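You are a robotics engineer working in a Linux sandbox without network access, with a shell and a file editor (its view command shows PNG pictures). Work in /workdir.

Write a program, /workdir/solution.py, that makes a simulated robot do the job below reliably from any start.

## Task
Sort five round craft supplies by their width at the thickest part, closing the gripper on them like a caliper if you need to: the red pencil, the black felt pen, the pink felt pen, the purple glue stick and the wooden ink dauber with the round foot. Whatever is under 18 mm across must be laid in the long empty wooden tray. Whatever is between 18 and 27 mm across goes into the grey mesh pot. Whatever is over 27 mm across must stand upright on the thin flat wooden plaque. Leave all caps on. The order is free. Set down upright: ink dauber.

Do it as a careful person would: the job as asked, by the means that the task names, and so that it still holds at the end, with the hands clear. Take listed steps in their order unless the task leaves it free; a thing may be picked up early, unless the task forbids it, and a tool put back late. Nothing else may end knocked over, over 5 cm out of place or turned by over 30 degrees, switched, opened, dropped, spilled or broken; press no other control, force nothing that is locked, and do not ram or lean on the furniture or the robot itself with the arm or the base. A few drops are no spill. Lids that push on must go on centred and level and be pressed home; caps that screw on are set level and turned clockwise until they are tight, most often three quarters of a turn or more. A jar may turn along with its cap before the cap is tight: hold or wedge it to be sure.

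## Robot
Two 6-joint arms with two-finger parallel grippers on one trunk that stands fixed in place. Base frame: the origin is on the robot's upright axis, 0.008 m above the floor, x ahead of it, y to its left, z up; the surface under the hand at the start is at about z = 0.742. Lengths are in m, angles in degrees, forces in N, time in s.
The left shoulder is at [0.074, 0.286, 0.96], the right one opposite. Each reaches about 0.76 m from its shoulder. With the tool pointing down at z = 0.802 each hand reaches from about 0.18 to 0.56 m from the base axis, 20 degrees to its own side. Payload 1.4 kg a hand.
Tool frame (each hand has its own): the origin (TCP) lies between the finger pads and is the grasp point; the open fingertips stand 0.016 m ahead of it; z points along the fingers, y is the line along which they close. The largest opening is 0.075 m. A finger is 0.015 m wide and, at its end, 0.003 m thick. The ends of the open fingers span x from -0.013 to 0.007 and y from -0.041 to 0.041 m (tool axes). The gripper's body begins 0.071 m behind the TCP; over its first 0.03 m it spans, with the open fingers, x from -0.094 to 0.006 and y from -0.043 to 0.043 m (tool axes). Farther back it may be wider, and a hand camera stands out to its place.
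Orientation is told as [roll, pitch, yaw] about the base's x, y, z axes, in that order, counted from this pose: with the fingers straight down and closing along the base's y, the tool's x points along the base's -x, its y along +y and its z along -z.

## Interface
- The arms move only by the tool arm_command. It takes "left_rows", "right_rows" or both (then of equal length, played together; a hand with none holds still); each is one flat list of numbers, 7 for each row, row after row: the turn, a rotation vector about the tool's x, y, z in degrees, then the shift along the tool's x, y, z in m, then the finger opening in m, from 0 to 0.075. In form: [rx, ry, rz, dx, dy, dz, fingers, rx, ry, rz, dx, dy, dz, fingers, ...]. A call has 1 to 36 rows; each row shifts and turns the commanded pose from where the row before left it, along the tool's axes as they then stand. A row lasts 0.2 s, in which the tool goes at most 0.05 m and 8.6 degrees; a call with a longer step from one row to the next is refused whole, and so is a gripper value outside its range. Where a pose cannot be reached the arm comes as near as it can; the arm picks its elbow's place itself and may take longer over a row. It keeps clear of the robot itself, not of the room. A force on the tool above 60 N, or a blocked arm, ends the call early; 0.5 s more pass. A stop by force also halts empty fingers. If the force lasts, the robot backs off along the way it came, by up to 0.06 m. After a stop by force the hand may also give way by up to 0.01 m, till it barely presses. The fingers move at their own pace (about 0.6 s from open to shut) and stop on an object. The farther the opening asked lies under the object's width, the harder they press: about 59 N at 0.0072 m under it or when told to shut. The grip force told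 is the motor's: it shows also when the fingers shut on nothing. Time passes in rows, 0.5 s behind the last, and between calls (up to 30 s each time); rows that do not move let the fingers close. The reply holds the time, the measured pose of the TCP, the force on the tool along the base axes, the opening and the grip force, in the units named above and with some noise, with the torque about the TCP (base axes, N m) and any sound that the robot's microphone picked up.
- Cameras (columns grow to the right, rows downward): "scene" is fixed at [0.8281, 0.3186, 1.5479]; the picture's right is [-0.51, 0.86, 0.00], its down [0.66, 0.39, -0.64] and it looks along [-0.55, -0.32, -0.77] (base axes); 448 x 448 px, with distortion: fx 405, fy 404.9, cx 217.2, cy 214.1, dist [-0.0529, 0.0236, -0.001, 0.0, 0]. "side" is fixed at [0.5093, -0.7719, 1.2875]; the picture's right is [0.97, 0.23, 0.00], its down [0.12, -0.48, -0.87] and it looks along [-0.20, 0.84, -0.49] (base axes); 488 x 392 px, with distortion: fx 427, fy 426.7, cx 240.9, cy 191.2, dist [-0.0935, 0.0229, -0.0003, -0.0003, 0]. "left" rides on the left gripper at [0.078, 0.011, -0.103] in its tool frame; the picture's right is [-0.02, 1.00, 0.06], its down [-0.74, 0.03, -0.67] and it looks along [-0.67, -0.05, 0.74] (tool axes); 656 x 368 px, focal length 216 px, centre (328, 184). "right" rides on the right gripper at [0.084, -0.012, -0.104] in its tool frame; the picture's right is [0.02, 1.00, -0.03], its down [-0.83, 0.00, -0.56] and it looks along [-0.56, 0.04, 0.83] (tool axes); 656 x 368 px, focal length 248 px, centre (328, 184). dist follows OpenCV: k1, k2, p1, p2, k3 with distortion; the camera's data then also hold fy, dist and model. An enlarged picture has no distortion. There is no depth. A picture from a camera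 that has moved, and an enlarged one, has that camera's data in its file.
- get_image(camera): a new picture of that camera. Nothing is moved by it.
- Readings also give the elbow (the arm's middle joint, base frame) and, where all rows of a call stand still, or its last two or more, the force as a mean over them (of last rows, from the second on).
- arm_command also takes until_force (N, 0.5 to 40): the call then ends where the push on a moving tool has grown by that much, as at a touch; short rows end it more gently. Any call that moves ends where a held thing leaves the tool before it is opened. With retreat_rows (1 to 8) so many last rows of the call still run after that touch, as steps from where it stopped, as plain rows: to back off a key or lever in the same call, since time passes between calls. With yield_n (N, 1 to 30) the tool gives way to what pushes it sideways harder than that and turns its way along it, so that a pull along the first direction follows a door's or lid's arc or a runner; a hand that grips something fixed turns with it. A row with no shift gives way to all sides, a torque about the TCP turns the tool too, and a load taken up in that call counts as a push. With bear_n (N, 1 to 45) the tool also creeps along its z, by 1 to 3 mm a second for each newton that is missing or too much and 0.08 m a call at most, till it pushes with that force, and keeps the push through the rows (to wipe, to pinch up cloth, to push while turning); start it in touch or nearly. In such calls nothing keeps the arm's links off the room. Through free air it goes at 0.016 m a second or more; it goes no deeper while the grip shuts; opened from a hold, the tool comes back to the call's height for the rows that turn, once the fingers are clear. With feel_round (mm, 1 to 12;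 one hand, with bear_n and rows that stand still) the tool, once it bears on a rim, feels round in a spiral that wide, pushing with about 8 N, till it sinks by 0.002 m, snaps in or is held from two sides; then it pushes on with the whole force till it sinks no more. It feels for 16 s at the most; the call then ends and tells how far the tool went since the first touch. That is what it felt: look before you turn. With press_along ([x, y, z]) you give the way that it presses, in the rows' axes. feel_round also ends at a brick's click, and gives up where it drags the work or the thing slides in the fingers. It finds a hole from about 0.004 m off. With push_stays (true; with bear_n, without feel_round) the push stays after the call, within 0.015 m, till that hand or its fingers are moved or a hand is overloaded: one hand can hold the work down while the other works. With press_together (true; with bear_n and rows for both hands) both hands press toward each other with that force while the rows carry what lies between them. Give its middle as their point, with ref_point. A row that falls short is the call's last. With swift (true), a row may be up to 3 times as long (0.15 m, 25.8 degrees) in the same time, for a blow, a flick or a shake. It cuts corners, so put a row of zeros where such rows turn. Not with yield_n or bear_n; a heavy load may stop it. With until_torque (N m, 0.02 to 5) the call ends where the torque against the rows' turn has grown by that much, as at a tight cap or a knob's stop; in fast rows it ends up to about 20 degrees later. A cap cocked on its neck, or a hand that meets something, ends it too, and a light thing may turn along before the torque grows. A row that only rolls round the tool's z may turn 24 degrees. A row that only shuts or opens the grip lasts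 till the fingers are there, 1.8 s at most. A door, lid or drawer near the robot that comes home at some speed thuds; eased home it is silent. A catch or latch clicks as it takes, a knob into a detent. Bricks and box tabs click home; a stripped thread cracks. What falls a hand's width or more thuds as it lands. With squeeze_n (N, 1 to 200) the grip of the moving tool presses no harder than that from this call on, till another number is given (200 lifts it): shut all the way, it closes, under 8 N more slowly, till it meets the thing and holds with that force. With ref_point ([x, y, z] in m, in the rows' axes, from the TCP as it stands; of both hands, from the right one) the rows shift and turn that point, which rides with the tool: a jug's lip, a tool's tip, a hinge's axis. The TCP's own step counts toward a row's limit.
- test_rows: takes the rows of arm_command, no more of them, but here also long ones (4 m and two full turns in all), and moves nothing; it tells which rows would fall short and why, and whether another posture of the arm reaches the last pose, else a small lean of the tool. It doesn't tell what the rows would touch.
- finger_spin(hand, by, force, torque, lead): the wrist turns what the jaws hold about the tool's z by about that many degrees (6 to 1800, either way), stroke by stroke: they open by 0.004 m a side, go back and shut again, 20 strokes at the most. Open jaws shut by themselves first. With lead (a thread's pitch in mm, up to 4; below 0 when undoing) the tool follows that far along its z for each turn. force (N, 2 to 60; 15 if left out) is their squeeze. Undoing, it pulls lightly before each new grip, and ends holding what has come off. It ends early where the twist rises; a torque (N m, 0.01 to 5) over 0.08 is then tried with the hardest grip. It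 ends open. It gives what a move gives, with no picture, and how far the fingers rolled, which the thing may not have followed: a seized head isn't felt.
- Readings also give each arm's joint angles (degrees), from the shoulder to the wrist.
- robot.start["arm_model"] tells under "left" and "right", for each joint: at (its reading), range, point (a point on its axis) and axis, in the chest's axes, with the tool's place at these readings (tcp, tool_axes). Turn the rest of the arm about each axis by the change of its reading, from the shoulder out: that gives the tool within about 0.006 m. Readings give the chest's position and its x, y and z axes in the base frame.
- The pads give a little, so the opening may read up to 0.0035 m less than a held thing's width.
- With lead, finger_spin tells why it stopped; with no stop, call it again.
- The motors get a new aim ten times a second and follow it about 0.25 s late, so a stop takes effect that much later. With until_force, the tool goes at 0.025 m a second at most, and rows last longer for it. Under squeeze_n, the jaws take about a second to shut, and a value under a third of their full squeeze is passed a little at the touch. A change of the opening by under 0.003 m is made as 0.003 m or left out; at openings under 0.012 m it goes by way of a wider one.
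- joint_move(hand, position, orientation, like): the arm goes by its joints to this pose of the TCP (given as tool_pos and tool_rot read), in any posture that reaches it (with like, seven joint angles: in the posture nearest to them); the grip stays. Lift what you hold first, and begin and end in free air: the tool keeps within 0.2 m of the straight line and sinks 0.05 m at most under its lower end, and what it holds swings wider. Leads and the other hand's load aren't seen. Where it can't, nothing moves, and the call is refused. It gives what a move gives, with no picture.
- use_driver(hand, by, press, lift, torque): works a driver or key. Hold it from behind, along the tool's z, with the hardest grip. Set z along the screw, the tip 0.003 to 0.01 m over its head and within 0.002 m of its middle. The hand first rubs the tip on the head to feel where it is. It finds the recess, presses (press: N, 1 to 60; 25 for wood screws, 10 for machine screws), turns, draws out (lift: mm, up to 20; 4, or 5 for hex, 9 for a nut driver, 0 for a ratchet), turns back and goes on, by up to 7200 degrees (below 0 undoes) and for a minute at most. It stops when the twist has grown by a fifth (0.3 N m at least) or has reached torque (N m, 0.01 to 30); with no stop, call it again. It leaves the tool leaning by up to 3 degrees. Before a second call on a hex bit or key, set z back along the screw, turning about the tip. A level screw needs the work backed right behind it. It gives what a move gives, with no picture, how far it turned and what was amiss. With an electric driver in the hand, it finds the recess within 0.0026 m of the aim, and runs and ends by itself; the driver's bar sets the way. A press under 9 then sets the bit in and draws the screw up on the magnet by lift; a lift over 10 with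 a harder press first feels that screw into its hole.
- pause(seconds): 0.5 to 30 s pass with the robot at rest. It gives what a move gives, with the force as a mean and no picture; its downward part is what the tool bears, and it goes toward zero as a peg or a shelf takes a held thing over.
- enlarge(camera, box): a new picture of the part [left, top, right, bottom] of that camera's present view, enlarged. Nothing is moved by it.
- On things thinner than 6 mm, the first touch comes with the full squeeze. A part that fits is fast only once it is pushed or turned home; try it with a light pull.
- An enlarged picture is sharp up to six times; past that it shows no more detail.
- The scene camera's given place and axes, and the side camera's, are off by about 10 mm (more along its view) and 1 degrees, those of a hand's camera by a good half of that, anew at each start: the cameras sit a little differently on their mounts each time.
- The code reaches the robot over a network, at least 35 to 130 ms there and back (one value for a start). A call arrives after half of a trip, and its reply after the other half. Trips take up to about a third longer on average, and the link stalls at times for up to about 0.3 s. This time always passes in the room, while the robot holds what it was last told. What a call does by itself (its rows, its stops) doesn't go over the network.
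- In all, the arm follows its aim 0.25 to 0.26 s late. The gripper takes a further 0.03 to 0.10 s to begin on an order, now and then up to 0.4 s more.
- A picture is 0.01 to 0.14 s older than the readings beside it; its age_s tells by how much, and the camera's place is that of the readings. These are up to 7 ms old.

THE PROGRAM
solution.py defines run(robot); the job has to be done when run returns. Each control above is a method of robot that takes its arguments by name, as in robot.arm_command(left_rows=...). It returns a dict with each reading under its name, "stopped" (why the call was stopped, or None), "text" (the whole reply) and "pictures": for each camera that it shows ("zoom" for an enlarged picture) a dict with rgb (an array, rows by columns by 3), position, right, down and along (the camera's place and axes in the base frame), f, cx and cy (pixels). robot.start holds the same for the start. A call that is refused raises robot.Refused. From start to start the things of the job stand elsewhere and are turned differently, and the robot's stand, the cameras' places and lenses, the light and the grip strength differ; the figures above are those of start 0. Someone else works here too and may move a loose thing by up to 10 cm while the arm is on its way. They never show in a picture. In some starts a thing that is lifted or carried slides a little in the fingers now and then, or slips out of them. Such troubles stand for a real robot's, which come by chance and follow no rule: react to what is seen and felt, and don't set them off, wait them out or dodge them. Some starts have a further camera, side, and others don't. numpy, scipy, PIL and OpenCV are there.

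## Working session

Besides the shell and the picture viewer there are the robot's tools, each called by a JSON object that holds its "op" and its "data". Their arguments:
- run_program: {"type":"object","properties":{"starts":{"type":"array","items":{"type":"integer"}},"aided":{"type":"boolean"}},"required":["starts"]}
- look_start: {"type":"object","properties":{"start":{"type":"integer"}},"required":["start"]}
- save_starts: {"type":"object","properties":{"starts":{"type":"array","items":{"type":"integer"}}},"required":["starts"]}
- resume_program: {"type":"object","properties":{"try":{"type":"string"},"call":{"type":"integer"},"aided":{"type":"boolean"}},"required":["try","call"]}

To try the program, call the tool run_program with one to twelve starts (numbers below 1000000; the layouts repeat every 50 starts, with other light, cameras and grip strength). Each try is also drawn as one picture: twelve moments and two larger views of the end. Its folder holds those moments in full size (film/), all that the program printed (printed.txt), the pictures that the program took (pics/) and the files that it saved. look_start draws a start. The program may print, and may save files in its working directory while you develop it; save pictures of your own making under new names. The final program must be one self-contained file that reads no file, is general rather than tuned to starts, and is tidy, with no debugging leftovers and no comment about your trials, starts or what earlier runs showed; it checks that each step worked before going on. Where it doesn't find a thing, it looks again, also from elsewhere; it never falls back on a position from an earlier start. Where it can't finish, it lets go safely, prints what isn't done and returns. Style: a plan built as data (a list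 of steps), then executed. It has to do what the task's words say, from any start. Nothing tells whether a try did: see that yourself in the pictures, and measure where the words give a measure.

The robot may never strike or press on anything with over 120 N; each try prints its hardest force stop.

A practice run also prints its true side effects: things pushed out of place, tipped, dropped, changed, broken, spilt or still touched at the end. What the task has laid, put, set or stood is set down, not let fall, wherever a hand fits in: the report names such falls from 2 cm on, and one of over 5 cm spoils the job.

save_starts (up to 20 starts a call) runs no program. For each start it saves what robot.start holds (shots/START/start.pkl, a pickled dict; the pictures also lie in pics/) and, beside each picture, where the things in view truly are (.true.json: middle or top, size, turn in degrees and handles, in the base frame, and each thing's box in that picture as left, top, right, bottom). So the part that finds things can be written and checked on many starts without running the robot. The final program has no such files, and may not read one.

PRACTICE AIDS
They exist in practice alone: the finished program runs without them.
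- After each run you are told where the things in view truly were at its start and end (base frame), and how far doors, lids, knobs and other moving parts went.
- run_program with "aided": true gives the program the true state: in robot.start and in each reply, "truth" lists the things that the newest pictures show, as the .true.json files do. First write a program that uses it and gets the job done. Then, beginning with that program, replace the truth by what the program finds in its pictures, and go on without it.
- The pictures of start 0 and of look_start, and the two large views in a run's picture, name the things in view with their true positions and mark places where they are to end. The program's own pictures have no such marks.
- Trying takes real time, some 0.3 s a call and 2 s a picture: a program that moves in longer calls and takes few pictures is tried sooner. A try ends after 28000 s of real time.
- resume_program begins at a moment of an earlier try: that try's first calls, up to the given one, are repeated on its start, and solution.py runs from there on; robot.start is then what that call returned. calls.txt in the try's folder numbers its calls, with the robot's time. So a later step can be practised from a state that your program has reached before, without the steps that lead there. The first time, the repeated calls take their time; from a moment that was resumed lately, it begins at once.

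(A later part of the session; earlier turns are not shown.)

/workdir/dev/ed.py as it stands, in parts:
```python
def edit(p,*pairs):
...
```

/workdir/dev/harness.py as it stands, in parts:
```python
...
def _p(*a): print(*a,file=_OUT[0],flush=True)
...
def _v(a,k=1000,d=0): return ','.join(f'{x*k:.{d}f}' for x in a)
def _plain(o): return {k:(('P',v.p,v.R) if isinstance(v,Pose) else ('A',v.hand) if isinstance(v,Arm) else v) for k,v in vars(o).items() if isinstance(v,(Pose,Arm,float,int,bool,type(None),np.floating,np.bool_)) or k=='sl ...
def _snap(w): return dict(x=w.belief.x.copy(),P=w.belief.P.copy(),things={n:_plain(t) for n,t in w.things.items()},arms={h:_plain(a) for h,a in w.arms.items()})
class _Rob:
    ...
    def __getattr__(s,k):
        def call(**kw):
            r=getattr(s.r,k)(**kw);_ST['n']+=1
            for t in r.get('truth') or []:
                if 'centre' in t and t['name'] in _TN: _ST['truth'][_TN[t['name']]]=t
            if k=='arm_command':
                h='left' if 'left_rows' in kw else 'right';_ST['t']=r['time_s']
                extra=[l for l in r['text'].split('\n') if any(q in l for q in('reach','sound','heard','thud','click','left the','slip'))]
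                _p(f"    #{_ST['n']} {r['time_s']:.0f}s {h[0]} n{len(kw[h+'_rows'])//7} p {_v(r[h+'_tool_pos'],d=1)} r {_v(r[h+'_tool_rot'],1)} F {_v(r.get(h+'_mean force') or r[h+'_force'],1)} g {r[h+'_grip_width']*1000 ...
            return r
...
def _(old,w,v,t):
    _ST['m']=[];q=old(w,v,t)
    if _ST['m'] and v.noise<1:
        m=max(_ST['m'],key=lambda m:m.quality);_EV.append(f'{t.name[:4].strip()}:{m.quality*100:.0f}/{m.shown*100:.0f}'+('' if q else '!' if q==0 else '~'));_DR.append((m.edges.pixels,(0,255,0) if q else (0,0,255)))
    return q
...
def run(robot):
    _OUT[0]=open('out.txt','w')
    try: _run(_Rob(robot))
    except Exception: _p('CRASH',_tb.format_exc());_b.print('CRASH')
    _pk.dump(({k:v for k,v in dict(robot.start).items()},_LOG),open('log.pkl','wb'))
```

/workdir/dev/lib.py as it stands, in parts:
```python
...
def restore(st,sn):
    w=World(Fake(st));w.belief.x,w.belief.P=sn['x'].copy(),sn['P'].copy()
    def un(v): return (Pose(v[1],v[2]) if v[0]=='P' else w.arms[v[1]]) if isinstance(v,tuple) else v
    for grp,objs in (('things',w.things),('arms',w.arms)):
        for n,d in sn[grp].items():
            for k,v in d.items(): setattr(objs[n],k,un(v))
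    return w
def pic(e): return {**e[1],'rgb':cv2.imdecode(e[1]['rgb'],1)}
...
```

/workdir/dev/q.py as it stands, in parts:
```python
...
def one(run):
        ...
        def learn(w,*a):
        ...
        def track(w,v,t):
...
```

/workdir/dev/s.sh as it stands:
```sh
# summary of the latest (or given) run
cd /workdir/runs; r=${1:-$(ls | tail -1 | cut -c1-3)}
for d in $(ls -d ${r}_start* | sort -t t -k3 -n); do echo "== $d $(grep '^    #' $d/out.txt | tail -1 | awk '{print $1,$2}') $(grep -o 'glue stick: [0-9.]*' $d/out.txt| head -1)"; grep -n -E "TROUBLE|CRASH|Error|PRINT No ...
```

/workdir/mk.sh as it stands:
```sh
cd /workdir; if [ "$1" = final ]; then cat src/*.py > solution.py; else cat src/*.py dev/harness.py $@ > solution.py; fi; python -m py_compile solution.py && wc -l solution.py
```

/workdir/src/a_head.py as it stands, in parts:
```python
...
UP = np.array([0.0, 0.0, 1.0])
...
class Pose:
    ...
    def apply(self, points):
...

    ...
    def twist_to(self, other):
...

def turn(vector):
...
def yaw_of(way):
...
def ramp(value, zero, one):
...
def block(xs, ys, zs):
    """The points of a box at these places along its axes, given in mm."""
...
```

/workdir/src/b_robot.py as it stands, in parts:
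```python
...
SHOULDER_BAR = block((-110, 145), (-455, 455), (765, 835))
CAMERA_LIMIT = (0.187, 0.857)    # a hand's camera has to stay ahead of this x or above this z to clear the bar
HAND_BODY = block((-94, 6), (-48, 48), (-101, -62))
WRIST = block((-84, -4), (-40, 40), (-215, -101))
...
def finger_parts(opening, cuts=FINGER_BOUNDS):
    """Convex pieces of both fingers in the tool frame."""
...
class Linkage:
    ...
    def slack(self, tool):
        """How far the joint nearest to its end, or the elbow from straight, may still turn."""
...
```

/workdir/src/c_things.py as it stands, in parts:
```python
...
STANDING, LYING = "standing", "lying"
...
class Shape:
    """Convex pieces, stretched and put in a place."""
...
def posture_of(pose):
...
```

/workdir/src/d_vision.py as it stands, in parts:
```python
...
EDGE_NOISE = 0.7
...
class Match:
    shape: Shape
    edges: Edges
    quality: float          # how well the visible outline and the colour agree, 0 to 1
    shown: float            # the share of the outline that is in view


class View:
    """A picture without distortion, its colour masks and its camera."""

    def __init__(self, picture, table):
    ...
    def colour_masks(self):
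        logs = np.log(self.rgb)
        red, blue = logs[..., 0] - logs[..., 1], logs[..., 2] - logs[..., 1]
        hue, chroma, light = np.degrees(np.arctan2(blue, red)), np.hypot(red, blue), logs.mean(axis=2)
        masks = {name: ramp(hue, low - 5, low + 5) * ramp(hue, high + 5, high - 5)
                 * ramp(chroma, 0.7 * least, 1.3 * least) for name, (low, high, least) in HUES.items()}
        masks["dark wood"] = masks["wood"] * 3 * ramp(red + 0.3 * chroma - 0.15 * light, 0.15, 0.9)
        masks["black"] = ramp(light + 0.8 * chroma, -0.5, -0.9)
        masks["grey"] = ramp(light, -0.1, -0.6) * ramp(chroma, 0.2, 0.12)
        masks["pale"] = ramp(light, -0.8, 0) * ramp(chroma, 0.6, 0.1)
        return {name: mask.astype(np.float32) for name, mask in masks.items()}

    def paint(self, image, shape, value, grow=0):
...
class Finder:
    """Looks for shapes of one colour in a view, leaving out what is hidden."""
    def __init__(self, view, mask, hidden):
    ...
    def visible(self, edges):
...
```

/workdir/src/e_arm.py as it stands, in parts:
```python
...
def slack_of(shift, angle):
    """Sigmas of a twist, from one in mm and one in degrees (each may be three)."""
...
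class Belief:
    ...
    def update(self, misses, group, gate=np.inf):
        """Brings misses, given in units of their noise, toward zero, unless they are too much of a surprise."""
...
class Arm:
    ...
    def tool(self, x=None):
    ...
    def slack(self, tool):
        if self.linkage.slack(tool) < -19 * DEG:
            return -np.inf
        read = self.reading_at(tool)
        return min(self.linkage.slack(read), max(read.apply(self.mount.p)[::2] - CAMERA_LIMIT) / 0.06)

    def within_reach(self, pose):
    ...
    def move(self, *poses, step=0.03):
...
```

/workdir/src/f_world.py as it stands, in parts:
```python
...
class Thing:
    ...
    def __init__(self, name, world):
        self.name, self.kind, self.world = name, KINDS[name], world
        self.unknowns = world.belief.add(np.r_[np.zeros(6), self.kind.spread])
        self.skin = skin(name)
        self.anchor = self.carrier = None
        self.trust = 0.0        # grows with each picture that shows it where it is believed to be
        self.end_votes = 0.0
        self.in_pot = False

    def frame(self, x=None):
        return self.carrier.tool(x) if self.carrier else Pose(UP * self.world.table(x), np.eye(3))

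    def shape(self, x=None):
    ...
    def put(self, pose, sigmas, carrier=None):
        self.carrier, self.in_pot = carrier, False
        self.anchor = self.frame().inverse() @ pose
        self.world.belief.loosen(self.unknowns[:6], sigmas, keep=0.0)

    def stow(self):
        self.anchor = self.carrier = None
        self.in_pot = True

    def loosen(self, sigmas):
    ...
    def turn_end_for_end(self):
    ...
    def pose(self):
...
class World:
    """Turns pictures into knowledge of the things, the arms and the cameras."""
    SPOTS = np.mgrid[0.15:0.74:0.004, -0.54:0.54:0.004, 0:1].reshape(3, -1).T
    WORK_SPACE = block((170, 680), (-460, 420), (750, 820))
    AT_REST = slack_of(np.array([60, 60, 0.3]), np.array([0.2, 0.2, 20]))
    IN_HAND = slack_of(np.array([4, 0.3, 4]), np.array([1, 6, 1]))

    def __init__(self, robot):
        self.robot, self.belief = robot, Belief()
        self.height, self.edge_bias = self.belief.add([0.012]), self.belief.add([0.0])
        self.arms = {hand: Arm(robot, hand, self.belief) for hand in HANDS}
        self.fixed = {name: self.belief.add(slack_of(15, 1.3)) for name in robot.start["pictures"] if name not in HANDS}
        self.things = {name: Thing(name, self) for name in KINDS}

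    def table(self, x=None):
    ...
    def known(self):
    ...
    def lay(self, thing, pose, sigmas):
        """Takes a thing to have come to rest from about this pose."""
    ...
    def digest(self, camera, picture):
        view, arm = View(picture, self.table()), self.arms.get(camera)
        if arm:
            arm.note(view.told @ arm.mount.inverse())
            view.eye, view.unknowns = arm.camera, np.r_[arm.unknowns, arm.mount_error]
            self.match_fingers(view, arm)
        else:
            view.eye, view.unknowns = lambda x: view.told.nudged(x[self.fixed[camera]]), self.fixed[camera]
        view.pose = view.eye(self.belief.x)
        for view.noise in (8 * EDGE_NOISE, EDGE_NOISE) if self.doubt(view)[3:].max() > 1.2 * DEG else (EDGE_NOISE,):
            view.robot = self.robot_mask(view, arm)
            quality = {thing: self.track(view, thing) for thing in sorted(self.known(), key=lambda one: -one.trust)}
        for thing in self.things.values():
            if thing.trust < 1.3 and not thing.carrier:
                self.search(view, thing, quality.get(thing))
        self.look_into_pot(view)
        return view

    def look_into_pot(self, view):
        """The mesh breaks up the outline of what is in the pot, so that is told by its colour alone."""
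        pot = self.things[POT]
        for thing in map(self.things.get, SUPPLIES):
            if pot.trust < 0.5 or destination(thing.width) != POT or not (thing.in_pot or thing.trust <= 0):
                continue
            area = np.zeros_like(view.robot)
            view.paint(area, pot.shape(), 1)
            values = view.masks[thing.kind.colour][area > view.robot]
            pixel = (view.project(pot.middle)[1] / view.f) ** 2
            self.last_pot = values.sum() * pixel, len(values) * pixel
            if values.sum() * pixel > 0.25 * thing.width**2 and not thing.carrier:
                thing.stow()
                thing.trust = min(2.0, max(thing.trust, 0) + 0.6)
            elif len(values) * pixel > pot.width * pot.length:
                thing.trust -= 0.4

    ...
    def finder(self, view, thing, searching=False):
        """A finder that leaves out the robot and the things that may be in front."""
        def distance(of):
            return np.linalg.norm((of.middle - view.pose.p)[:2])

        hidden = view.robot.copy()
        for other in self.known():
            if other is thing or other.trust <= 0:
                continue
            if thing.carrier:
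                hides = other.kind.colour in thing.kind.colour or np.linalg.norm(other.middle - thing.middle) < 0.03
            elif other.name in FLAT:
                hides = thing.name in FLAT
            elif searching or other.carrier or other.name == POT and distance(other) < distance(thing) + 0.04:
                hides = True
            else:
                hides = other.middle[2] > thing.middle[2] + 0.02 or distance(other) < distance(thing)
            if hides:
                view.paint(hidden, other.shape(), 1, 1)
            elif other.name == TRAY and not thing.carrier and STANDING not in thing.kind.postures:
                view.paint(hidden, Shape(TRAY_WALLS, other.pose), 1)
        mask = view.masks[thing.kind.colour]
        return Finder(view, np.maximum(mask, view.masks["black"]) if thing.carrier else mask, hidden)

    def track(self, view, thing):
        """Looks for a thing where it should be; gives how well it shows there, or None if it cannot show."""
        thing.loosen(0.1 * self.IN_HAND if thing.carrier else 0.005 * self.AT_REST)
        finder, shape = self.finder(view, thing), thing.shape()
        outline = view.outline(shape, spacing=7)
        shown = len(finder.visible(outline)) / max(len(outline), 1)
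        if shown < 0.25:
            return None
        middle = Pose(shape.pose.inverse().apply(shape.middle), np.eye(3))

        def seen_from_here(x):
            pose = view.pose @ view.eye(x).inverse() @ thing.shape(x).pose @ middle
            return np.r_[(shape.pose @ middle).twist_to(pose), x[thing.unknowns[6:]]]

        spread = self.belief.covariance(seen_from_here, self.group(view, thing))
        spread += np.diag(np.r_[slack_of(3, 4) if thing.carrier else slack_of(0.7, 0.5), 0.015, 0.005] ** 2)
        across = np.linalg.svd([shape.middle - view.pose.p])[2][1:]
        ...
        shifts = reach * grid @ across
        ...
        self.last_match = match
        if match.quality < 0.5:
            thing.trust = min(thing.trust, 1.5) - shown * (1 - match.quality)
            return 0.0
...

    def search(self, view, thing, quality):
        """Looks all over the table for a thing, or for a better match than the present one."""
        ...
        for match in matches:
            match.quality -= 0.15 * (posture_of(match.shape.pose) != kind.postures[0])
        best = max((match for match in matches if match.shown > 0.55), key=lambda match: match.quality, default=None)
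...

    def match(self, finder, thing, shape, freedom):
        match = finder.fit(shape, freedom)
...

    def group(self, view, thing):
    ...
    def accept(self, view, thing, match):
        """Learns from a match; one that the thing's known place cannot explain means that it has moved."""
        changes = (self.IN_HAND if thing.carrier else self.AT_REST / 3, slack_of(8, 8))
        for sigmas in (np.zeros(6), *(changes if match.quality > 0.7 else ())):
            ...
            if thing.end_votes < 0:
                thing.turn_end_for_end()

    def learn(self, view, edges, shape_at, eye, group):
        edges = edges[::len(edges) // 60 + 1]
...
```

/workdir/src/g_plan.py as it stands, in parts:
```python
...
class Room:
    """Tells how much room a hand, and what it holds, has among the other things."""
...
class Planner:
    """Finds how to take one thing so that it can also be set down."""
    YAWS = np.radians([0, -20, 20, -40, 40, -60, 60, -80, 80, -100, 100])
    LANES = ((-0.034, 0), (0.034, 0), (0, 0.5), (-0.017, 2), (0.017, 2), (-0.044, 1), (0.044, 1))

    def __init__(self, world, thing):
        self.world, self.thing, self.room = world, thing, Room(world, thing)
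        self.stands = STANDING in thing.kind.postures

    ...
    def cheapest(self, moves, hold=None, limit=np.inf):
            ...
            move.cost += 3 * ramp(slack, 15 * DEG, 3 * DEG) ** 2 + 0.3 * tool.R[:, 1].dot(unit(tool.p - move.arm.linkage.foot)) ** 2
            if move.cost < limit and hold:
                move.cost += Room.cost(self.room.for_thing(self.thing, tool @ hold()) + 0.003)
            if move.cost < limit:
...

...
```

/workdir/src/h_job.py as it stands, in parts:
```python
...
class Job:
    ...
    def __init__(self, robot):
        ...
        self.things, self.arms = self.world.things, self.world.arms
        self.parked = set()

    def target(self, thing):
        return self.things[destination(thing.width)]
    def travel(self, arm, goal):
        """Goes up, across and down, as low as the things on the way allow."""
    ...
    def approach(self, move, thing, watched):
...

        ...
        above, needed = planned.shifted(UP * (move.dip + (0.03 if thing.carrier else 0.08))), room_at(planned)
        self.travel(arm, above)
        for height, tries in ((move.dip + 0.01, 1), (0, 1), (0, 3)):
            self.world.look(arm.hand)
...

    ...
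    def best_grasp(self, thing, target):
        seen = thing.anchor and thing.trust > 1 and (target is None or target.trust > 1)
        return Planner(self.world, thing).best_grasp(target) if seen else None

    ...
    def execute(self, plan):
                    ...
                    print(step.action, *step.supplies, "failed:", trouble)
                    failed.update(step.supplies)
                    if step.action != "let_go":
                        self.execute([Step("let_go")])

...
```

View /workdir/dev/a.png

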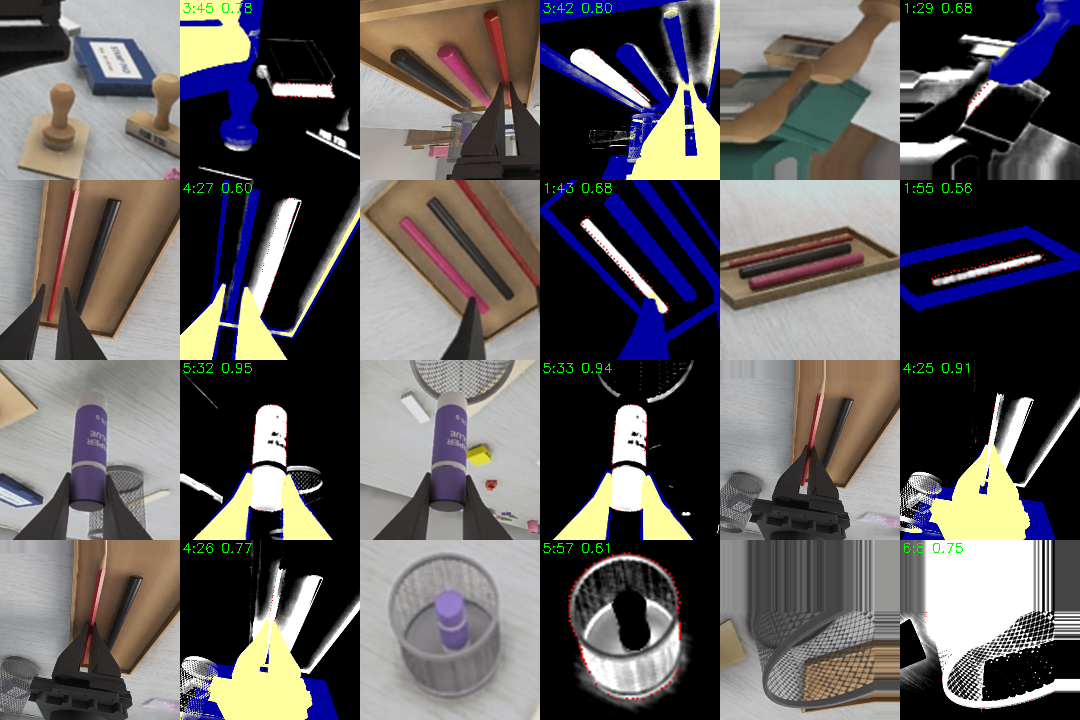

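```bash
cd /workdir && cat > /tmp/e.py <<'E'
exec(open('/workdir/dev/ed.py').read())
edit('src/b_robot.py',
("CAMERA_LIMIT = (0.187, 0.857)    # a hand's camera has to stay ahead of this x or above this z to clear the bar\n",
 "BAR_LIMIT = (0.187, 0.857)      # what sticks out of a hand has to stay ahead of this x or above this z\nKNUCKLES = block((-92,), (-45, 45), (-38,))\n"))
edit('src/e_arm.py',
("""        return min(self.linkage.slack(read), max(read.apply(self.mount.p)[::2] - CAMERA_LIMIT) / 0.06)
""","""        off_bar = (read.apply(np.vstack([self.mount.p, KNUCKLES]))[:, ::2] - BAR_LIMIT).max(axis=1).min()
        return min(self.linkage.slack(read), off_bar / 0.06)
"""))
edit('src/d_vision.py',
('ramp(light + 0.8 * chroma, -0.5, -0.9)','2 * ramp(light + 1.4 * chroma, -0.45, -1.25)'),
('        masks["dark wood"] =','        masks["pink"] = np.maximum(masks["pink"], masks["red"] * cv2.dilate(masks["pink"], np.ones((7, 7))))\n        masks["dark wood"] ='),
("""    shown: float            # the share of the outline that is in view
""",'''    shown: float            # the share of the outline that is in view

    @property
    def evidence(self):
        return np.clip((self.quality - 0.58) / 0.35, -1, 1) * self.shown ** (0.5 if self.quality > 0.58 else 1)
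'''))
edit('src/f_world.py',
("        self.anchor = self.carrier = None\n        self.trust","        self.anchor = self.carrier = self.level = None\n        self.home = None        # where it was last seen beyond doubt\n        self.trust"),
("return self.carrier.tool(x) if self.carrier","return self.carrier.tool(x) @ self.level if self.carrier"),
("""carrier, False
        self.anchor""","""carrier, False
        if carrier:
            axes = carrier.tool().R
            self.level = Pose(np.zeros(3), axes.T @ turn(UP * (yaw_of(axes[:, 1]) - np.pi / 2)))
        self.anchor"""),
("    def stow(self):",'''    def weigh(self, evidence):
        self.trust = min(2.0, max(self.trust, 0.0) + evidence) if evidence > -0.3 else min(self.trust, 1.5) + evidence
        if self.trust > 1.3 and self.anchor:
            self.home = self.middle

    def stow(self):'''),
("    IN_HAND = slack_of(np.array([4, 0.3, 4]), np.array([1, 6, 1]))\n",
 "    IN_HAND = {STANDING: slack_of(np.array([1, 0.3, 5]), 1.5),\n               LYING: slack_of(np.array([4, 0.3, 2]), np.array([1, 5, 1]))}\n"),
("                thing.trust = min(2.0, max(thing.trust, 0) + 0.6)","                thing.weigh(0.6)"),
("                thing.trust -= 0.4","                thing.weigh(-0.4)"),
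("""        mask = view.masks[thing.kind.colour]
        return Finder(view, np.maximum(mask, view.masks["black"]) if thing.carrier else mask, hidden)""",
"""        if thing.carrier and STANDING in thing.kind.postures:
            view.paint(hidden, Shape([np.vstack(finger_parts(thing.carrier.gap))], thing.carrier.tool()), 1)
        return Finder(view, view.masks[thing.kind.colour], hidden)"""),
("""            quality = {thing: self.track(view, thing) for thing in sorted(self.known(), key=lambda one: -one.trust)}
""","""            for thing in sorted(self.known(), key=lambda one: -one.trust):
                self.track(view, thing)
"""),
("self.search(view, thing, quality.get(thing))","self.search(view, thing)"),
(('        """Looks for a thing where it should be;',"        finder, shape ="),'''        """Looks for a thing where it should be."""
        thing.loosen(0.1 * self.IN_HAND[thing.kind.postures[0]] if thing.carrier else 0.005 * self.AT_REST)
'''),
("""        shown = len(finder.visible(outline)) / max(len(outline), 1)
        if shown < 0.25:
            return None
""","""        if len(finder.visible(outline)) <= 0.25 * len(outline):
            return
"""),
(("        if match.quality < 0.5:\n","    def search"),"""        if match.quality > 0.5 and not self.accept(view, thing, match):
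            match.quality = 0.45
        if view.noise == EDGE_NOISE:
            thing.weigh(match.evidence)

"""),
("def search(self, view, thing, quality):","def search(self, view, thing):"),
(("            match.quality -= 0.15 *","    def match(self"),"""            far = thing.home is not None and np.linalg.norm((match.shape.middle - thing.home)[:2]) > 0.13
            match.quality -= 0.12 * (posture_of(match.shape.pose) != kind.postures[0]) + 0.12 * far
        best = max((match for match in matches if match.shown > 0.55), key=lambda match: match.evidence, default=None)
        if best and best.evidence > max(0.0, thing.trust) + 0.15:
            self.lay(thing, best.shape.pose, self.AT_REST)
            thing.trust, thing.end_votes = best.evidence, 0.0
            self.accept(view, thing, best)

"""),
(("        changes = (self.IN_HAND","        view.pose = view.eye(self.belief.x)\n        if thing.kind.mark"),
"""        changes = [self.IN_HAND[thing.kind.postures[0]]] if thing.carrier else [self.AT_REST / 3, slack_of(8, 8)]
        for sigmas in [np.zeros(6)] + (changes if match.evidence > 0.45 else []):
            thing.loosen(sigmas)
            if self.learn(view, match.edges, thing.shape, view.eye, self.group(view, thing)):
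                break
        else:
            return False
"""),
("                thing.turn_end_for_end()\n","                thing.turn_end_for_end()\n        return True\n"))
edit('src/g_plan.py',
("    def __init__(self, world, thing):\n        self.world, self.thing, self.room = world, thing, Room(world, thing)\n",
 "    def __init__(self, world, thing, failures):\n        self.world, self.thing, self.room = world, thing, Room(world, thing)\n        self.failures = failures    # arms and poses that did not work out\n"),
("""            if move.cost < limit and hold:
""","""            move.cost += sum(4 for arm, pose in self.failures
                             if arm is move.arm and np.linalg.norm(pose.twist_to(tool) / slack_of(30, 18)) < 1)
            if move.cost < limit and hold:
"""),
("(0, 0.5), (-0.017, 2), (0.017, 2), (-0.044, 1), (0.044, 1))","(0, 1.2), (-0.017, 3), (0.017, 3), (-0.044, 2), (0.044, 2))"))
edit('src/h_job.py',
("Planner(self.world, thing)","Planner(self.world, thing, self.failures)"),
("        self.parked = set()\n","        self.parked = set()\n        self.attempt, self.failures = [], []\n"),
("        self.travel(arm, above)\n","        self.attempt = [(arm, planned)]\n        self.travel(arm, above)\n"),
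("                    failed.update(step.supplies)\n","                    failed.update(step.supplies)\n                    self.attempt, self.failures = [], self.failures + self.attempt\n"))
edit('dev/harness.py',
("or k=='slopes'","or k in('slopes','home')"),
("+('' if q else '!' if q==0 else '~'));_DR.append((m.edges.pixels,(0,255,0) if q else (0,0,255)))","+('' if m.quality>.5 else '!'));_DR.append((m.edges.pixels,(0,255,0) if m.quality>.5 else (0,0,255)))"),
("r['stopped'] or '',*extra)","*(extra or [r['stopped'] or '']))"),
("    _pk.dump(({k:v","    _p('END',_ST['n'],_ST['t'])\n    _pk.dump(({k:v"))
E
python /tmp/e.py; export OMP_NUM_THREADS=1; sed -i 's/^    return w$/    for t in w.things.values(): t.level=t.level or Pose(np.zeros(3),np.eye(3))\n    return w/' dev/lib.py; python dev/q.py runs/010_start* 2>&1 | tail -14; sh mk.sh
```

```text
black felt pen       n 181 mean 97 <50:0 <70:2 | 6:51=60/56 6:56=67/59 | gate
black felt pen held  n  14 mean 99 <50:0 <70:0 | | gate
glue stick           n 107 mean 94 <50:0 <70:0 | | gate
glue stick held      n  20 mean 94 <50:0 <70:0 | | gate
ink dauber           n 159 mean 94 <50:1 <70:2 | 4:46=0/22 2:2=60/100 | gate
ink dauber held      n  10 mean 100 <50:0 <70:0 | | gate
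pink felt pen        n 182 mean 93 <50:1 <70:2 | 3:45=45/62 2:44=69/100 | gate 3:45
pink felt pen held   n  14 mean 100 <50:0 <70:0 | | gate
plaque               n 211 mean 90 <50:0 <70:4 | 3:42=53/26 5:17=63/54 3:43=64/28 5:21=66/43 | gate
pot                  n 203 mean 90 <50:1 <70:8 | 6:8=45/29 1:49=56/36 5:57=61/100 5:47=61/100 5:33=61/35 | gate 6:8
red pencil           n 191 mean 95 <50:2 <70:6 | 5:30=10/54 5:32=42/55 2:45=62/33 5:31=63/51 6:50=64/94 | gate
red pencil held      n  24 mean 99 <50:0 <70:0 | | gate
tray                 n 228 mean 96 <50:0 <70:0 | | gate
1449 solution.py
```

{"op": "run_program", "data": {"starts": [5,6,7,8,9,10,11,12], "aided": true}}

```text
start 5: the program ran to its end; ended at 227 s after 124 calls; force stops 0; side effects: none; picture: runs/011_start5/film.png
truly, at the start (base frame, m): black felt pen middle [0.265, 0.244, 0.747], turned -94.0 degrees; pencil tray top [0.319, 0.085, 0.744], turned 178.0 degrees; pink felt pen middle [0.234, -0.044, 0.747], turned -94.0 degrees; red pencil middle [0.318, -0.183, 0.744], turned -9.0 degrees; ink dauber middle [0.3, -0.336, 0.773], turned -30.0 degrees; plaque 2 face top [0.468, -0.223, 0.745], turned 148.0 degrees; glue stick middle [0.397, -0.139, 0.778], turned -101.0 degrees; pen pot top [0.517, -0.029, 0.745], turned -101.0 degrees; glue stick cap middle [0.397, -0.139, 0.812], turned -101.0 degrees; black felt pen cap middle [0.214, 0.248, 0.747], turned -94.0 degrees; wooden plaque middle [0.468, -0.223, 0.743], turned 148.0 degrees; pencil tray middle [0.319, 0.085, 0.747], turned 178.0 degrees; crumpled pink paper ball middle [0.48, -0.393, 0.753], turned -38.0 degrees; rubber stamp middle [0.551, -0.274, 0.778], turned -114.0 degrees; pink felt pen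 cap middle [0.184, -0.041, 0.747], turned -94.0 degrees; pen pot middle [0.517, -0.029, 0.788], turned -101.0 degrees
truly, at the end (base frame, m): black felt pen middle [0.324, 0.12, 0.75], turned -93.0 degrees; pencil tray top [0.319, 0.085, 0.744], turned 178.0 degrees; pink felt pen middle [0.32, 0.05, 0.75], turned -92.0 degrees; red pencil middle [0.316, 0.082, 0.747], turned -2.0 degrees; ink dauber middle [0.467, -0.223, 0.777], turned -11.0 degrees; plaque 2 face top [0.468, -0.223, 0.745], turned 148.0 degrees; glue stick middle [0.516, -0.025, 0.781], turned -96.0 degrees; pen pot top [0.517, -0.029, 0.745], turned -101.0 degrees; crumpled pink paper ball middle [0.48, -0.393, 0.753], turned -38.0 degrees; wooden plaque middle [0.468, -0.223, 0.743], turned 148.0 degrees; crumpled green paper ball middle [0.528, 0.679, 0.755], turned -94.0 degrees; rubber stamp middle [0.551, -0.274, 0.778], turned -114.0 degrees; black felt pen cap middle [0.273, 0.122, 0.75], turned -93.0 degrees; shavings tray middle [0.632, -0.397, 0.766], turned -94.0 degrees
truly, parts that move: sharpener crank turns from 0 (shut) to 360 (open) degrees: 0 at the start, 0 to 0 on the way, 0 at the end; ink pad lid turns from 0 (shut) to 120 (open) degrees: -0 at the start, -0 to -0 on the way, -0 at the end

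start 6: the program ran to its end; ended at 215 s after 116 calls; force stops 0; side effects: none; picture: runs/011_start6/film.png
truly, at the start (base frame, m): black felt pen middle [0.256, 0.284, 0.75], turned -87.0 degrees; pencil tray top [0.359, 0.16, 0.747], turned -25.0 degrees; pink felt pen middle [0.259, -0.007, 0.75], turned -87.0 degrees; red pencil middle [0.35, -0.168, 0.747], turned -29.0 degrees; ink dauber middle [0.425, -0.116, 0.776], turned 97.0 degrees; plaque 2 face top [0.505, -0.044, 0.748], turned 159.0 degrees; glue stick middle [0.451, -0.197, 0.783], turned -72.0 degrees; pen pot top [0.404, -0.01, 0.748], turned 6.0 degrees; pink felt pen cap middle [0.209, -0.009, 0.75], turned -87.0 degrees; glue stick cap middle [0.451, -0.197, 0.82], turned -72.0 degrees; pencil tray middle [0.359, 0.16, 0.75], turned -25.0 degrees; pen pot middle [0.404, -0.01, 0.79], turned 6.0 degrees; black felt pen cap middle [0.205, 0.281, 0.75], turned -87.0 degrees; wooden plaque middle [0.505, -0.044, 0.746], turned 159.0 degrees; crumpled pink paper ball middle [0.499, -0.239, 0.758], turned -99.0 degrees; bone folder middle [0.589, 0.177, 0.747], turned -60.0 degrees
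truly, at the end (base frame, m): black felt pen middle [0.376, 0.188, 0.753], turned -115.0 degrees; pencil tray top [0.359, 0.159, 0.747], turned -25.0 degrees; pink felt pen middle [0.363, 0.157, 0.753], turned -115.0 degrees; red pencil middle [0.343, 0.126, 0.75], turned 156.0 degrees; ink dauber middle [0.505, -0.045, 0.78], turned 100.0 degrees; plaque 2 face top [0.505, -0.044, 0.748], turned 159.0 degrees; glue stick middle [0.404, -0.009, 0.787], turned -47.0 degrees; pen pot top [0.404, -0.01, 0.748], turned 6.0 degrees; crumpled green paper ball middle [0.418, 0.7, 0.757], turned -101.0 degrees; black felt pen cap middle [0.33, 0.21, 0.753], turned -115.0 degrees; pink felt pen cap middle [0.317, 0.178, 0.753], turned -115.0 degrees; pencil tray middle [0.359, 0.159, 0.75], turned -25.0 degrees; crumpled pink paper ball middle [0.499, -0.239, 0.758], turned -99.0 degrees; cotton swab middle [0.598, 0.605, 0.788], turned -46.0 degrees; cotton swab middle [0.597, 0.61, 0.784], turned -71.0 degrees; cotton swab middle [0.599, 0.61, 0.784], turned -115.0 degrees
truly, parts that move: ink pad lid turns from 0 (shut) to 120 (open) degrees: -0 at the start, -0 to -0 on the way, -0 at the end

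start 7: the program ran to its end; ended at 219 s after 126 calls; force stops 0; side effects: none; picture: runs/011_start7/film.png
truly, at the start (base frame, m): black felt pen middle [0.251, 0.26, 0.75], turned -88.0 degrees; pencil tray top [0.284, 0.115, 0.747], turned -116.0 degrees; pink felt pen middle [0.251, -0.03, 0.75], turned -88.0 degrees; red pencil middle [0.333, -0.137, 0.747], turned 169.0 degrees; ink dauber middle [0.433, -0.102, 0.776], turned 25.0 degrees; plaque 2 face top [0.507, -0.164, 0.748], turned -169.0 degrees; glue stick middle [0.372, -0.269, 0.785], turned -105.0 degrees; pen pot top [0.488, -0.028, 0.748], turned 72.0 degrees; glue stick cap middle [0.372, -0.269, 0.823], turned -105.0 degrees; black felt pen cap middle [0.2, 0.259, 0.75], turned -88.0 degrees; pink felt pen cap middle [0.2, -0.031, 0.75], turned -88.0 degrees; pencil tray middle [0.284, 0.115, 0.75], turned -116.0 degrees; pen pot middle [0.488, -0.028, 0.793], turned 72.0 degrees; wooden plaque middle [0.507, -0.164, 0.746], turned -169.0 degrees; crumpled pink paper ball middle [0.482, -0.339, 0.757], turned -112.0 degrees; lilac blossom paper middle [0.601, 0.412, 0.745], its own corners [[0.634, 0.488, 0.744], [0.639, 0.338, 0.744], [0.639, 0.338, 0.744], [0.634, 0.488, 0.744]], 51% lying open
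truly, at the end (base frame, m): black felt pen middle [0.313, 0.098, 0.753], turned -25.0 degrees; pencil tray top [0.281, 0.112, 0.747], turned -115.0 degrees; pink felt pen middle [0.282, 0.114, 0.753], turned -25.0 degrees; red pencil middle [0.252, 0.126, 0.75], turned -116.0 degrees; ink dauber middle [0.506, -0.165, 0.78], turned 14.0 degrees; plaque 2 face top [0.507, -0.164, 0.748], turned -169.0 degrees; glue stick middle [0.489, -0.028, 0.789], turned -78.0 degrees; pen pot top [0.488, -0.028, 0.748], turned 72.0 degrees; crumpled pink paper ball middle [0.482, -0.339, 0.757], turned -112.0 degrees; cotton swab middle [0.589, 0.526, 0.787], turned -79.0 degrees; crumpled green paper ball middle [0.468, 0.72, 0.756], turned -88.0 degrees; cotton swab middle [0.59, 0.531, 0.783], turned -104.0 degrees; cotton swab middle [0.592, 0.522, 0.783], turned -135.0 degrees; cotton swab middle [0.591, 0.524, 0.781], turned 172.0 degrees; cotton swab middle [0.596, 0.525, 0.782], turned -116.0 degrees; cotton swab middle [0.597, 0.528, 0.783], turned -161.0 degrees
truly, parts that move: ink pad lid turns from 0 (shut) to 120 (open) degrees: -0 at the start, -0 to -0 on the way, -0 at the end

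start 8: the program ran to its end; ended at 958 s after 344 calls; force stops 0; side effects: none; picture: runs/011_start8/film.png
truly, at the start (base frame, m): black felt pen middle [0.294, 0.198, 0.755], turned -94.0 degrees; pencil tray top [0.36, 0.063, 0.752], turned 167.0 degrees; pink felt pen middle [0.263, -0.09, 0.755], turned -94.0 degrees; red pencil middle [0.322, -0.186, 0.752], turned 26.0 degrees; ink dauber middle [0.409, -0.195, 0.781], turned -167.0 degrees; plaque 2 face top [0.508, -0.293, 0.753], turned -51.0 degrees; glue stick middle [0.382, -0.292, 0.786], turned -100.0 degrees; pen pot top [0.513, -0.143, 0.753], turned 68.0 degrees; glue stick cap middle [0.382, -0.292, 0.82], turned -100.0 degrees; crumpled pink paper ball middle [0.458, -0.378, 0.762], turned -140.0 degrees; wooden plaque middle [0.508, -0.293, 0.751], turned -51.0 degrees; pen pot middle [0.513, -0.143, 0.801], turned 68.0 degrees; black felt pen cap middle [0.244, 0.202, 0.755], turned -94.0 degrees; rubber stamp middle [0.646, -0.335, 0.786], turned -44.0 degrees; pencil tray middle [0.36, 0.063, 0.755], turned 167.0 degrees; lilac blossom paper middle [0.657, 0.313, 0.75], its own corners [[0.699, 0.385, 0.749], [0.688, 0.235, 0.749], [0.688, 0.235, 0.749], [0.699, 0.385, 0.749]], 51% lying open
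truly, at the end (base frame, m): black felt pen middle [0.37, 0.095, 0.758], turned -103.0 degrees; pencil tray top [0.36, 0.063, 0.752], turned 167.0 degrees; pink felt pen middle [0.354, 0.029, 0.758], turned -103.0 degrees; red pencil middle [0.359, 0.062, 0.755], turned -12.0 degrees; ink dauber middle [0.507, -0.292, 0.785], turned 178.0 degrees; plaque 2 face top [0.508, -0.293, 0.753], turned -51.0 degrees; glue stick middle [0.51, -0.144, 0.79], turned -103.0 degrees; pen pot top [0.512, -0.144, 0.753], turned 65.0 degrees; crumpled pink paper ball middle [0.458, -0.378, 0.762], turned -140.0 degrees; wooden plaque middle [0.508, -0.293, 0.751], turned -51.0 degrees; black felt pen cap middle [0.32, 0.107, 0.758], turned -103.0 degrees; glue stick cap middle [0.51, -0.144, 0.825], turned -103.0 degrees; sharpener crank middle [0.669, -0.494, 0.803], turned to 0.0 degrees (shut 0.0, open 360.0)
truly, parts that move: ink pad lid turns from 0 (shut) to 120 (open) degrees: -0 at the start, -0 to -0 on the way, -0 at the end; sharpener crank turns from 0 (shut) to 360 (open) degrees: 0 at the start, 0 to 0 on the way, 0 at the end

start 9: the program ran to its end; ended at 218 s after 127 calls; force stops 0; side effects: none; picture: runs/011_start9/film.png
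truly, at the start (base frame, m): black felt pen middle [0.228, 0.281, 0.75], turned -87.0 degrees; pencil tray top [0.304, 0.143, 0.746], turned 65.0 degrees; pink felt pen middle [0.233, -0.01, 0.75], turned -87.0 degrees; red pencil middle [0.299, -0.166, 0.747], turned 12.0 degrees; ink dauber middle [0.403, -0.186, 0.776], turned -102.0 degrees; plaque 2 face top [0.494, -0.138, 0.747], turned -18.0 degrees; glue stick middle [0.393, -0.115, 0.783], turned -97.0 degrees; pen pot top [0.501, 0.036, 0.748], turned -159.0 degrees; crumpled pink paper ball middle [0.534, -0.308, 0.757], turned -48.0 degrees; glue stick cap middle [0.393, -0.115, 0.82], turned -97.0 degrees; pencil tray middle [0.304, 0.143, 0.749], turned 65.0 degrees; wooden plaque middle [0.494, -0.138, 0.745], turned -18.0 degrees; rubber stamp middle [0.6, -0.237, 0.78], turned -112.0 degrees; black felt pen cap middle [0.177, 0.278, 0.75], turned -87.0 degrees; lilac blossom paper middle [0.574, 0.439, 0.745], its own corners [[0.606, 0.516, 0.744], [0.614, 0.366, 0.744], [0.614, 0.366, 0.744], [0.606, 0.516, 0.744]], 51% lying open; bone folder middle [0.6, 0.171, 0.746], turned -2.0 degrees
truly, at the end (base frame, m): black felt pen middle [0.303, 0.139, 0.753], turned 155.0 degrees; pencil tray top [0.304, 0.143, 0.746], turned 65.0 degrees; pink felt pen middle [0.275, 0.158, 0.753], turned -26.0 degrees; red pencil middle [0.332, 0.128, 0.75], turned -117.0 degrees; ink dauber middle [0.494, -0.138, 0.78], turned -100.0 degrees; plaque 2 face top [0.494, -0.138, 0.747], turned -18.0 degrees; glue stick middle [0.499, 0.036, 0.788], turned -77.0 degrees; pen pot top [0.501, 0.036, 0.748], turned -159.0 degrees; cotton swab middle [0.543, 0.593, 0.781], turned -114.0 degrees; black felt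 pen cap middle [0.325, 0.185, 0.753], turned 155.0 degrees; cotton swab middle [0.545, 0.598, 0.779], turned -48.0 degrees; red paper vase middle [0.542, 0.599, 0.765], turned -64.0 degrees; crumpled green paper ball middle [0.458, 0.715, 0.756], turned -71.0 degrees; crumpled pink paper ball middle [0.534, -0.308, 0.757], turned -48.0 degrees; lilac blossom paper middle [0.574, 0.439, 0.745], its own corners [[0.606, 0.516, 0.744], [0.614, 0.366, 0.744], [0.614, 0.366, 0.744], [0.606, 0.516, 0.744]], 51% lying open; pencil tray middle [0.304, 0.143, 0.749], turned 65.0 degrees
truly, parts that move: sharpener crank turns from 0 (shut) to 360 (open) degrees: 0 at the start, 0 to 0 on the way, 0 at the end; ink pad lid turns from 0 (shut) to 120 (open) degrees: -0 at the start, -0 to -0 on the way, -0 at the end

start 10: the program ran to its end; ended at 324 s after 174 calls; force stops 0; side effects: none; picture: runs/011_start10/film.png
truly, at the start (base frame, m): black felt pen middle [0.266, 0.249, 0.757], turned -97.0 degrees; pencil tray top [0.306, 0.08, 0.754], turned 179.0 degrees; pink felt pen middle [0.223, -0.038, 0.757], turned -97.0 degrees; red pencil middle [0.246, -0.165, 0.755], turned 34.0 degrees; ink dauber middle [0.418, -0.227, 0.784], turned -100.0 degrees; plaque 2 face top [0.485, -0.142, 0.755], turned 176.0 degrees; glue stick middle [0.385, -0.146, 0.79], turned -79.0 degrees; pen pot top [0.503, -0.047, 0.755], turned -7.0 degrees; crumpled pink paper ball middle [0.447, -0.323, 0.765], turned -121.0 degrees; rubber stamp middle [0.509, -0.279, 0.788], turned -59.0 degrees; glue stick cap middle [0.385, -0.146, 0.825], turned -79.0 degrees; wooden plaque middle [0.485, -0.142, 0.753], turned 176.0 degrees; black felt pen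 cap middle [0.216, 0.255, 0.757], turned -97.0 degrees; shavings tray middle [0.604, -0.409, 0.776], turned -97.0 degrees; pencil tray middle [0.306, 0.08, 0.757], turned 179.0 degrees; sharpener crank middle [0.61, -0.459, 0.805], turned to 0.0 degrees (shut 0.0, open 360.0)
truly, at the end (base frame, m): black felt pen middle [0.307, 0.116, 0.76], turned -91.0 degrees; pencil tray top [0.306, 0.08, 0.754], turned 179.0 degrees; pink felt pen middle [0.307, 0.079, 0.761], turned -91.0 degrees; red pencil middle [0.304, 0.046, 0.758], turned -1.0 degrees; ink dauber middle [0.484, -0.142, 0.788], turned -111.0 degrees; plaque 2 face top [0.485, -0.142, 0.755], turned 176.0 degrees; glue stick middle [0.505, -0.046, 0.794], turned -75.0 degrees; pen pot top [0.503, -0.047, 0.755], turned -7.0 degrees; crumpled pink paper ball middle [0.447, -0.323, 0.765], turned -121.0 degrees; rubber stamp middle [0.509, -0.279, 0.788], turned -59.0 degrees; black felt pen cap middle [0.257, 0.117, 0.76], turned -91.0 degrees; shavings tray middle [0.604, -0.409, 0.776], turned -97.0 degrees; pink felt pen cap middle [0.256, 0.08, 0.761], turned -91.0 degrees
truly, parts that move: sharpener crank turns from 0 (shut) to 360 (open) degrees: 0 at the start, 0 to 0 on the way, 0 at the end; ink pad lid turns from 0 (shut) to 120 (open) degrees: -0 at the start, -0 to -0 on the way, -0 at the end

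start 11: the program ran to its end; ended at 231 s after 134 calls; force stops 0; side effects: none; picture: runs/011_start11/film.png
truly, at the start (base frame, m): black felt pen middle [0.261, 0.29, 0.754], turned -94.0 degrees; pencil tray top [0.285, 0.182, 0.751], turned 8.0 degrees; pink felt pen middle [0.233, 0.002, 0.754], turned -94.0 degrees; red pencil middle [0.307, -0.111, 0.752], turned -101.0 degrees; ink dauber middle [0.372, -0.155, 0.781], turned -128.0 degrees; plaque 2 face top [0.464, -0.216, 0.752], turned 172.0 degrees; glue stick middle [0.374, -0.11, 0.788], turned -110.0 degrees; pen pot top [0.458, -0.01, 0.752], turned -57.0 degrees; crumpled pink paper ball middle [0.45, -0.304, 0.761], turned -78.0 degrees; wooden plaque middle [0.464, -0.216, 0.75], turned 172.0 degrees; glue stick cap middle [0.374, -0.11, 0.826], turned -110.0 degrees; pencil tray middle [0.285, 0.182, 0.754], turned 8.0 degrees; black felt pen cap middle [0.21, 0.294, 0.754], turned -94.0 degrees; rubber stamp middle [0.592, -0.238, 0.785], turned -76.0 degrees; bone folder middle [0.489, 0.116, 0.751], turned -13.0 degrees; shavings tray middle [0.633, -0.348, 0.773], turned -94.0 degrees
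truly, at the end (base frame, m): black felt pen middle [0.283, 0.218, 0.757], turned -83.0 degrees; pencil tray top [0.285, 0.182, 0.751], turned 8.0 degrees; pink felt pen middle [0.291, 0.148, 0.757], turned -81.0 degrees; red pencil middle [0.283, 0.182, 0.755], turned 8.0 degrees; ink dauber middle [0.464, -0.216, 0.785], turned -22.0 degrees; plaque 2 face top [0.464, -0.216, 0.752], turned 172.0 degrees; glue stick middle [0.455, -0.007, 0.792], turned -75.0 degrees; pen pot top [0.458, -0.01, 0.752], turned -57.0 degrees; crumpled pink paper ball middle [0.45, -0.304, 0.761], turned -78.0 degrees; black felt pen cap middle [0.233, 0.212, 0.757], turned -83.0 degrees; pencil tray middle [0.285, 0.182, 0.754], turned 8.0 degrees; wooden plaque middle [0.464, -0.216, 0.75], turned 172.0 degrees; pink felt pen cap middle [0.241, 0.14, 0.757], turned -81.0 degrees; lilac blossom paper middle [0.623, 0.408, 0.75], its own corners [[0.664, 0.481, 0.748], [0.654, 0.331, 0.748], [0.654, 0.331, 0.749], [0.664, 0.481, 0.749]], 51% lying open; crumpled green paper ball middle [0.545, 0.725, 0.76], turned -83.0 degrees; shavings tray middle [0.633, -0.348, 0.773], turned -94.0 degrees
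truly, parts that move: sharpener crank turns from 0 (shut) to 360 (open) degrees: 0 at the start, 0 to 0 on the way, 0 at the end; ink pad lid turns from 0 (shut) to 120 (open) degrees: -0 at the start, -0 to -0 on the way, -0 at the end

start 12: the program ran to its end; ended at 343 s after 171 calls; force stops 0; side effects: none; picture: runs/011_start12/film.png
truly, at the start (base frame, m): black felt pen middle [0.222, 0.305, 0.756], turned -85.0 degrees; pencil tray top [0.309, 0.148, 0.752], turned 89.0 degrees; pink felt pen middle [0.237, 0.015, 0.756], turned -85.0 degrees; red pencil middle [0.313, -0.195, 0.753], turned -40.0 degrees; ink dauber middle [0.429, -0.233, 0.782], turned -67.0 degrees; plaque 2 face top [0.51, -0.111, 0.753], turned -52.0 degrees; glue stick middle [0.412, -0.075, 0.787], turned -92.0 degrees; pen pot top [0.521, 0.02, 0.754], turned -109.0 degrees; crumpled pink paper ball middle [0.493, -0.269, 0.762], turned -91.0 degrees; bone folder middle [0.495, 0.189, 0.752], turned -7.0 degrees; pencil tray middle [0.309, 0.148, 0.755], turned 89.0 degrees; glue stick cap middle [0.412, -0.075, 0.823], turned -92.0 degrees; rubber stamp middle [0.599, -0.189, 0.786], turned -91.0 degrees; wooden plaque middle [0.51, -0.111, 0.751], turned -52.0 degrees; black felt pen cap middle [0.172, 0.301, 0.756], turned -85.0 degrees; lilac blossom paper middle [0.563, 0.475, 0.751], its own corners [[0.592, 0.553, 0.75], [0.605, 0.404, 0.75], [0.605, 0.404, 0.75], [0.592, 0.553, 0.75]], 51% lying open
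truly, at the end (base frame, m): black felt pen middle [0.343, 0.144, 0.759], turned -1.0 degrees; pencil tray top [0.309, 0.148, 0.752], turned 89.0 degrees; pink felt pen middle [0.273, 0.145, 0.759], turned 179.0 degrees; red pencil middle [0.309, 0.148, 0.756], turned 89.0 degrees; ink dauber middle [0.512, -0.112, 0.786], turned -55.0 degrees; plaque 2 face top [0.51, -0.111, 0.753], turned -52.0 degrees; glue stick middle [0.525, 0.022, 0.792], turned -7.0 degrees; pen pot top [0.521, 0.02, 0.754], turned -110.0 degrees; pink felt pen cap middle [0.274, 0.196, 0.759], turned 179.0 degrees; lilac blossom paper middle [0.563, 0.475, 0.751], its own corners [[0.592, 0.553, 0.75], [0.605, 0.404, 0.75], [0.605, 0.404, 0.75], [0.592, 0.553, 0.75]], 51% lying open; crumpled pink paper ball middle [0.493, -0.269, 0.762], turned -91.0 degrees; pencil tray middle [0.309, 0.148, 0.755], turned 89.0 degrees; crumpled green paper ball middle [0.414, 0.776, 0.762], turned -85.0 degrees; bone folder middle [0.495, 0.189, 0.752], turned -7.0 degrees; black felt pen cap middle [0.342, 0.093, 0.759], turned -1.0 degrees
truly, parts that move: sharpener crank turns from 0 (shut) to 360 (open) degrees: 0 at the start, 0 to 0 on the way, 0 at the end; ink pad lid turns from 0 (shut) to 120 (open) degrees: -0 at the start, -0 to -0 on the way, -0 at the end
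```

```bash
cd /workdir && sh dev/s.sh
```

```text
== 011_start5 #124 227s glue stick: 22.7
== 011_start6 #116 215s glue stick: 24.0
== 011_start7 #126 219s glue stick: 24.8
== 011_start8 #344 958s glue stick: 22.6
168:TROUBLE check red pencil it is not seen in its place
282:TROUBLE pick red pencil it or its place is not found
359:TROUBLE pick red pencil it or its place is not found
436:TROUBLE pick red pencil it or its place is not found
513:TROUBLE pick red pencil it or its place is not found
555:PRINT Not done: red pencil
== 011_start9 #127 218s glue stick: 24.3
== 011_start10 #174 324s glue stick: 23.4
102:  -> False -2.7,3.0,93.8,0.6,0.6,-0.1
119:  -> False -2.8,1.4,94.3,0.4,0.7,0.2
136:  -> False -1.8,3.0,93.3,0.6,0.6,0.0
153:  -> False -0.8,0.3,93.1,0.6,0.5,0.1
154:TROUBLE pick pink felt pen it does not stay where it was seen
== 011_start11 #134 231s glue stick: 24.6
127:  -> False -6.5,-1.3,41.1,1.8,-15.6,0.1
== 011_start12 #171 343s glue stick: 23.0
61:TROUBLE pick black felt pen the left arm stopped: out of reach
170:TROUBLE place glue stick the left arm stopped: stopped in row 5 (left hand): the held thing left the tool; the commanded pose is now the measured one
285:TROUBLE check glue stick it is not seen in its place
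```

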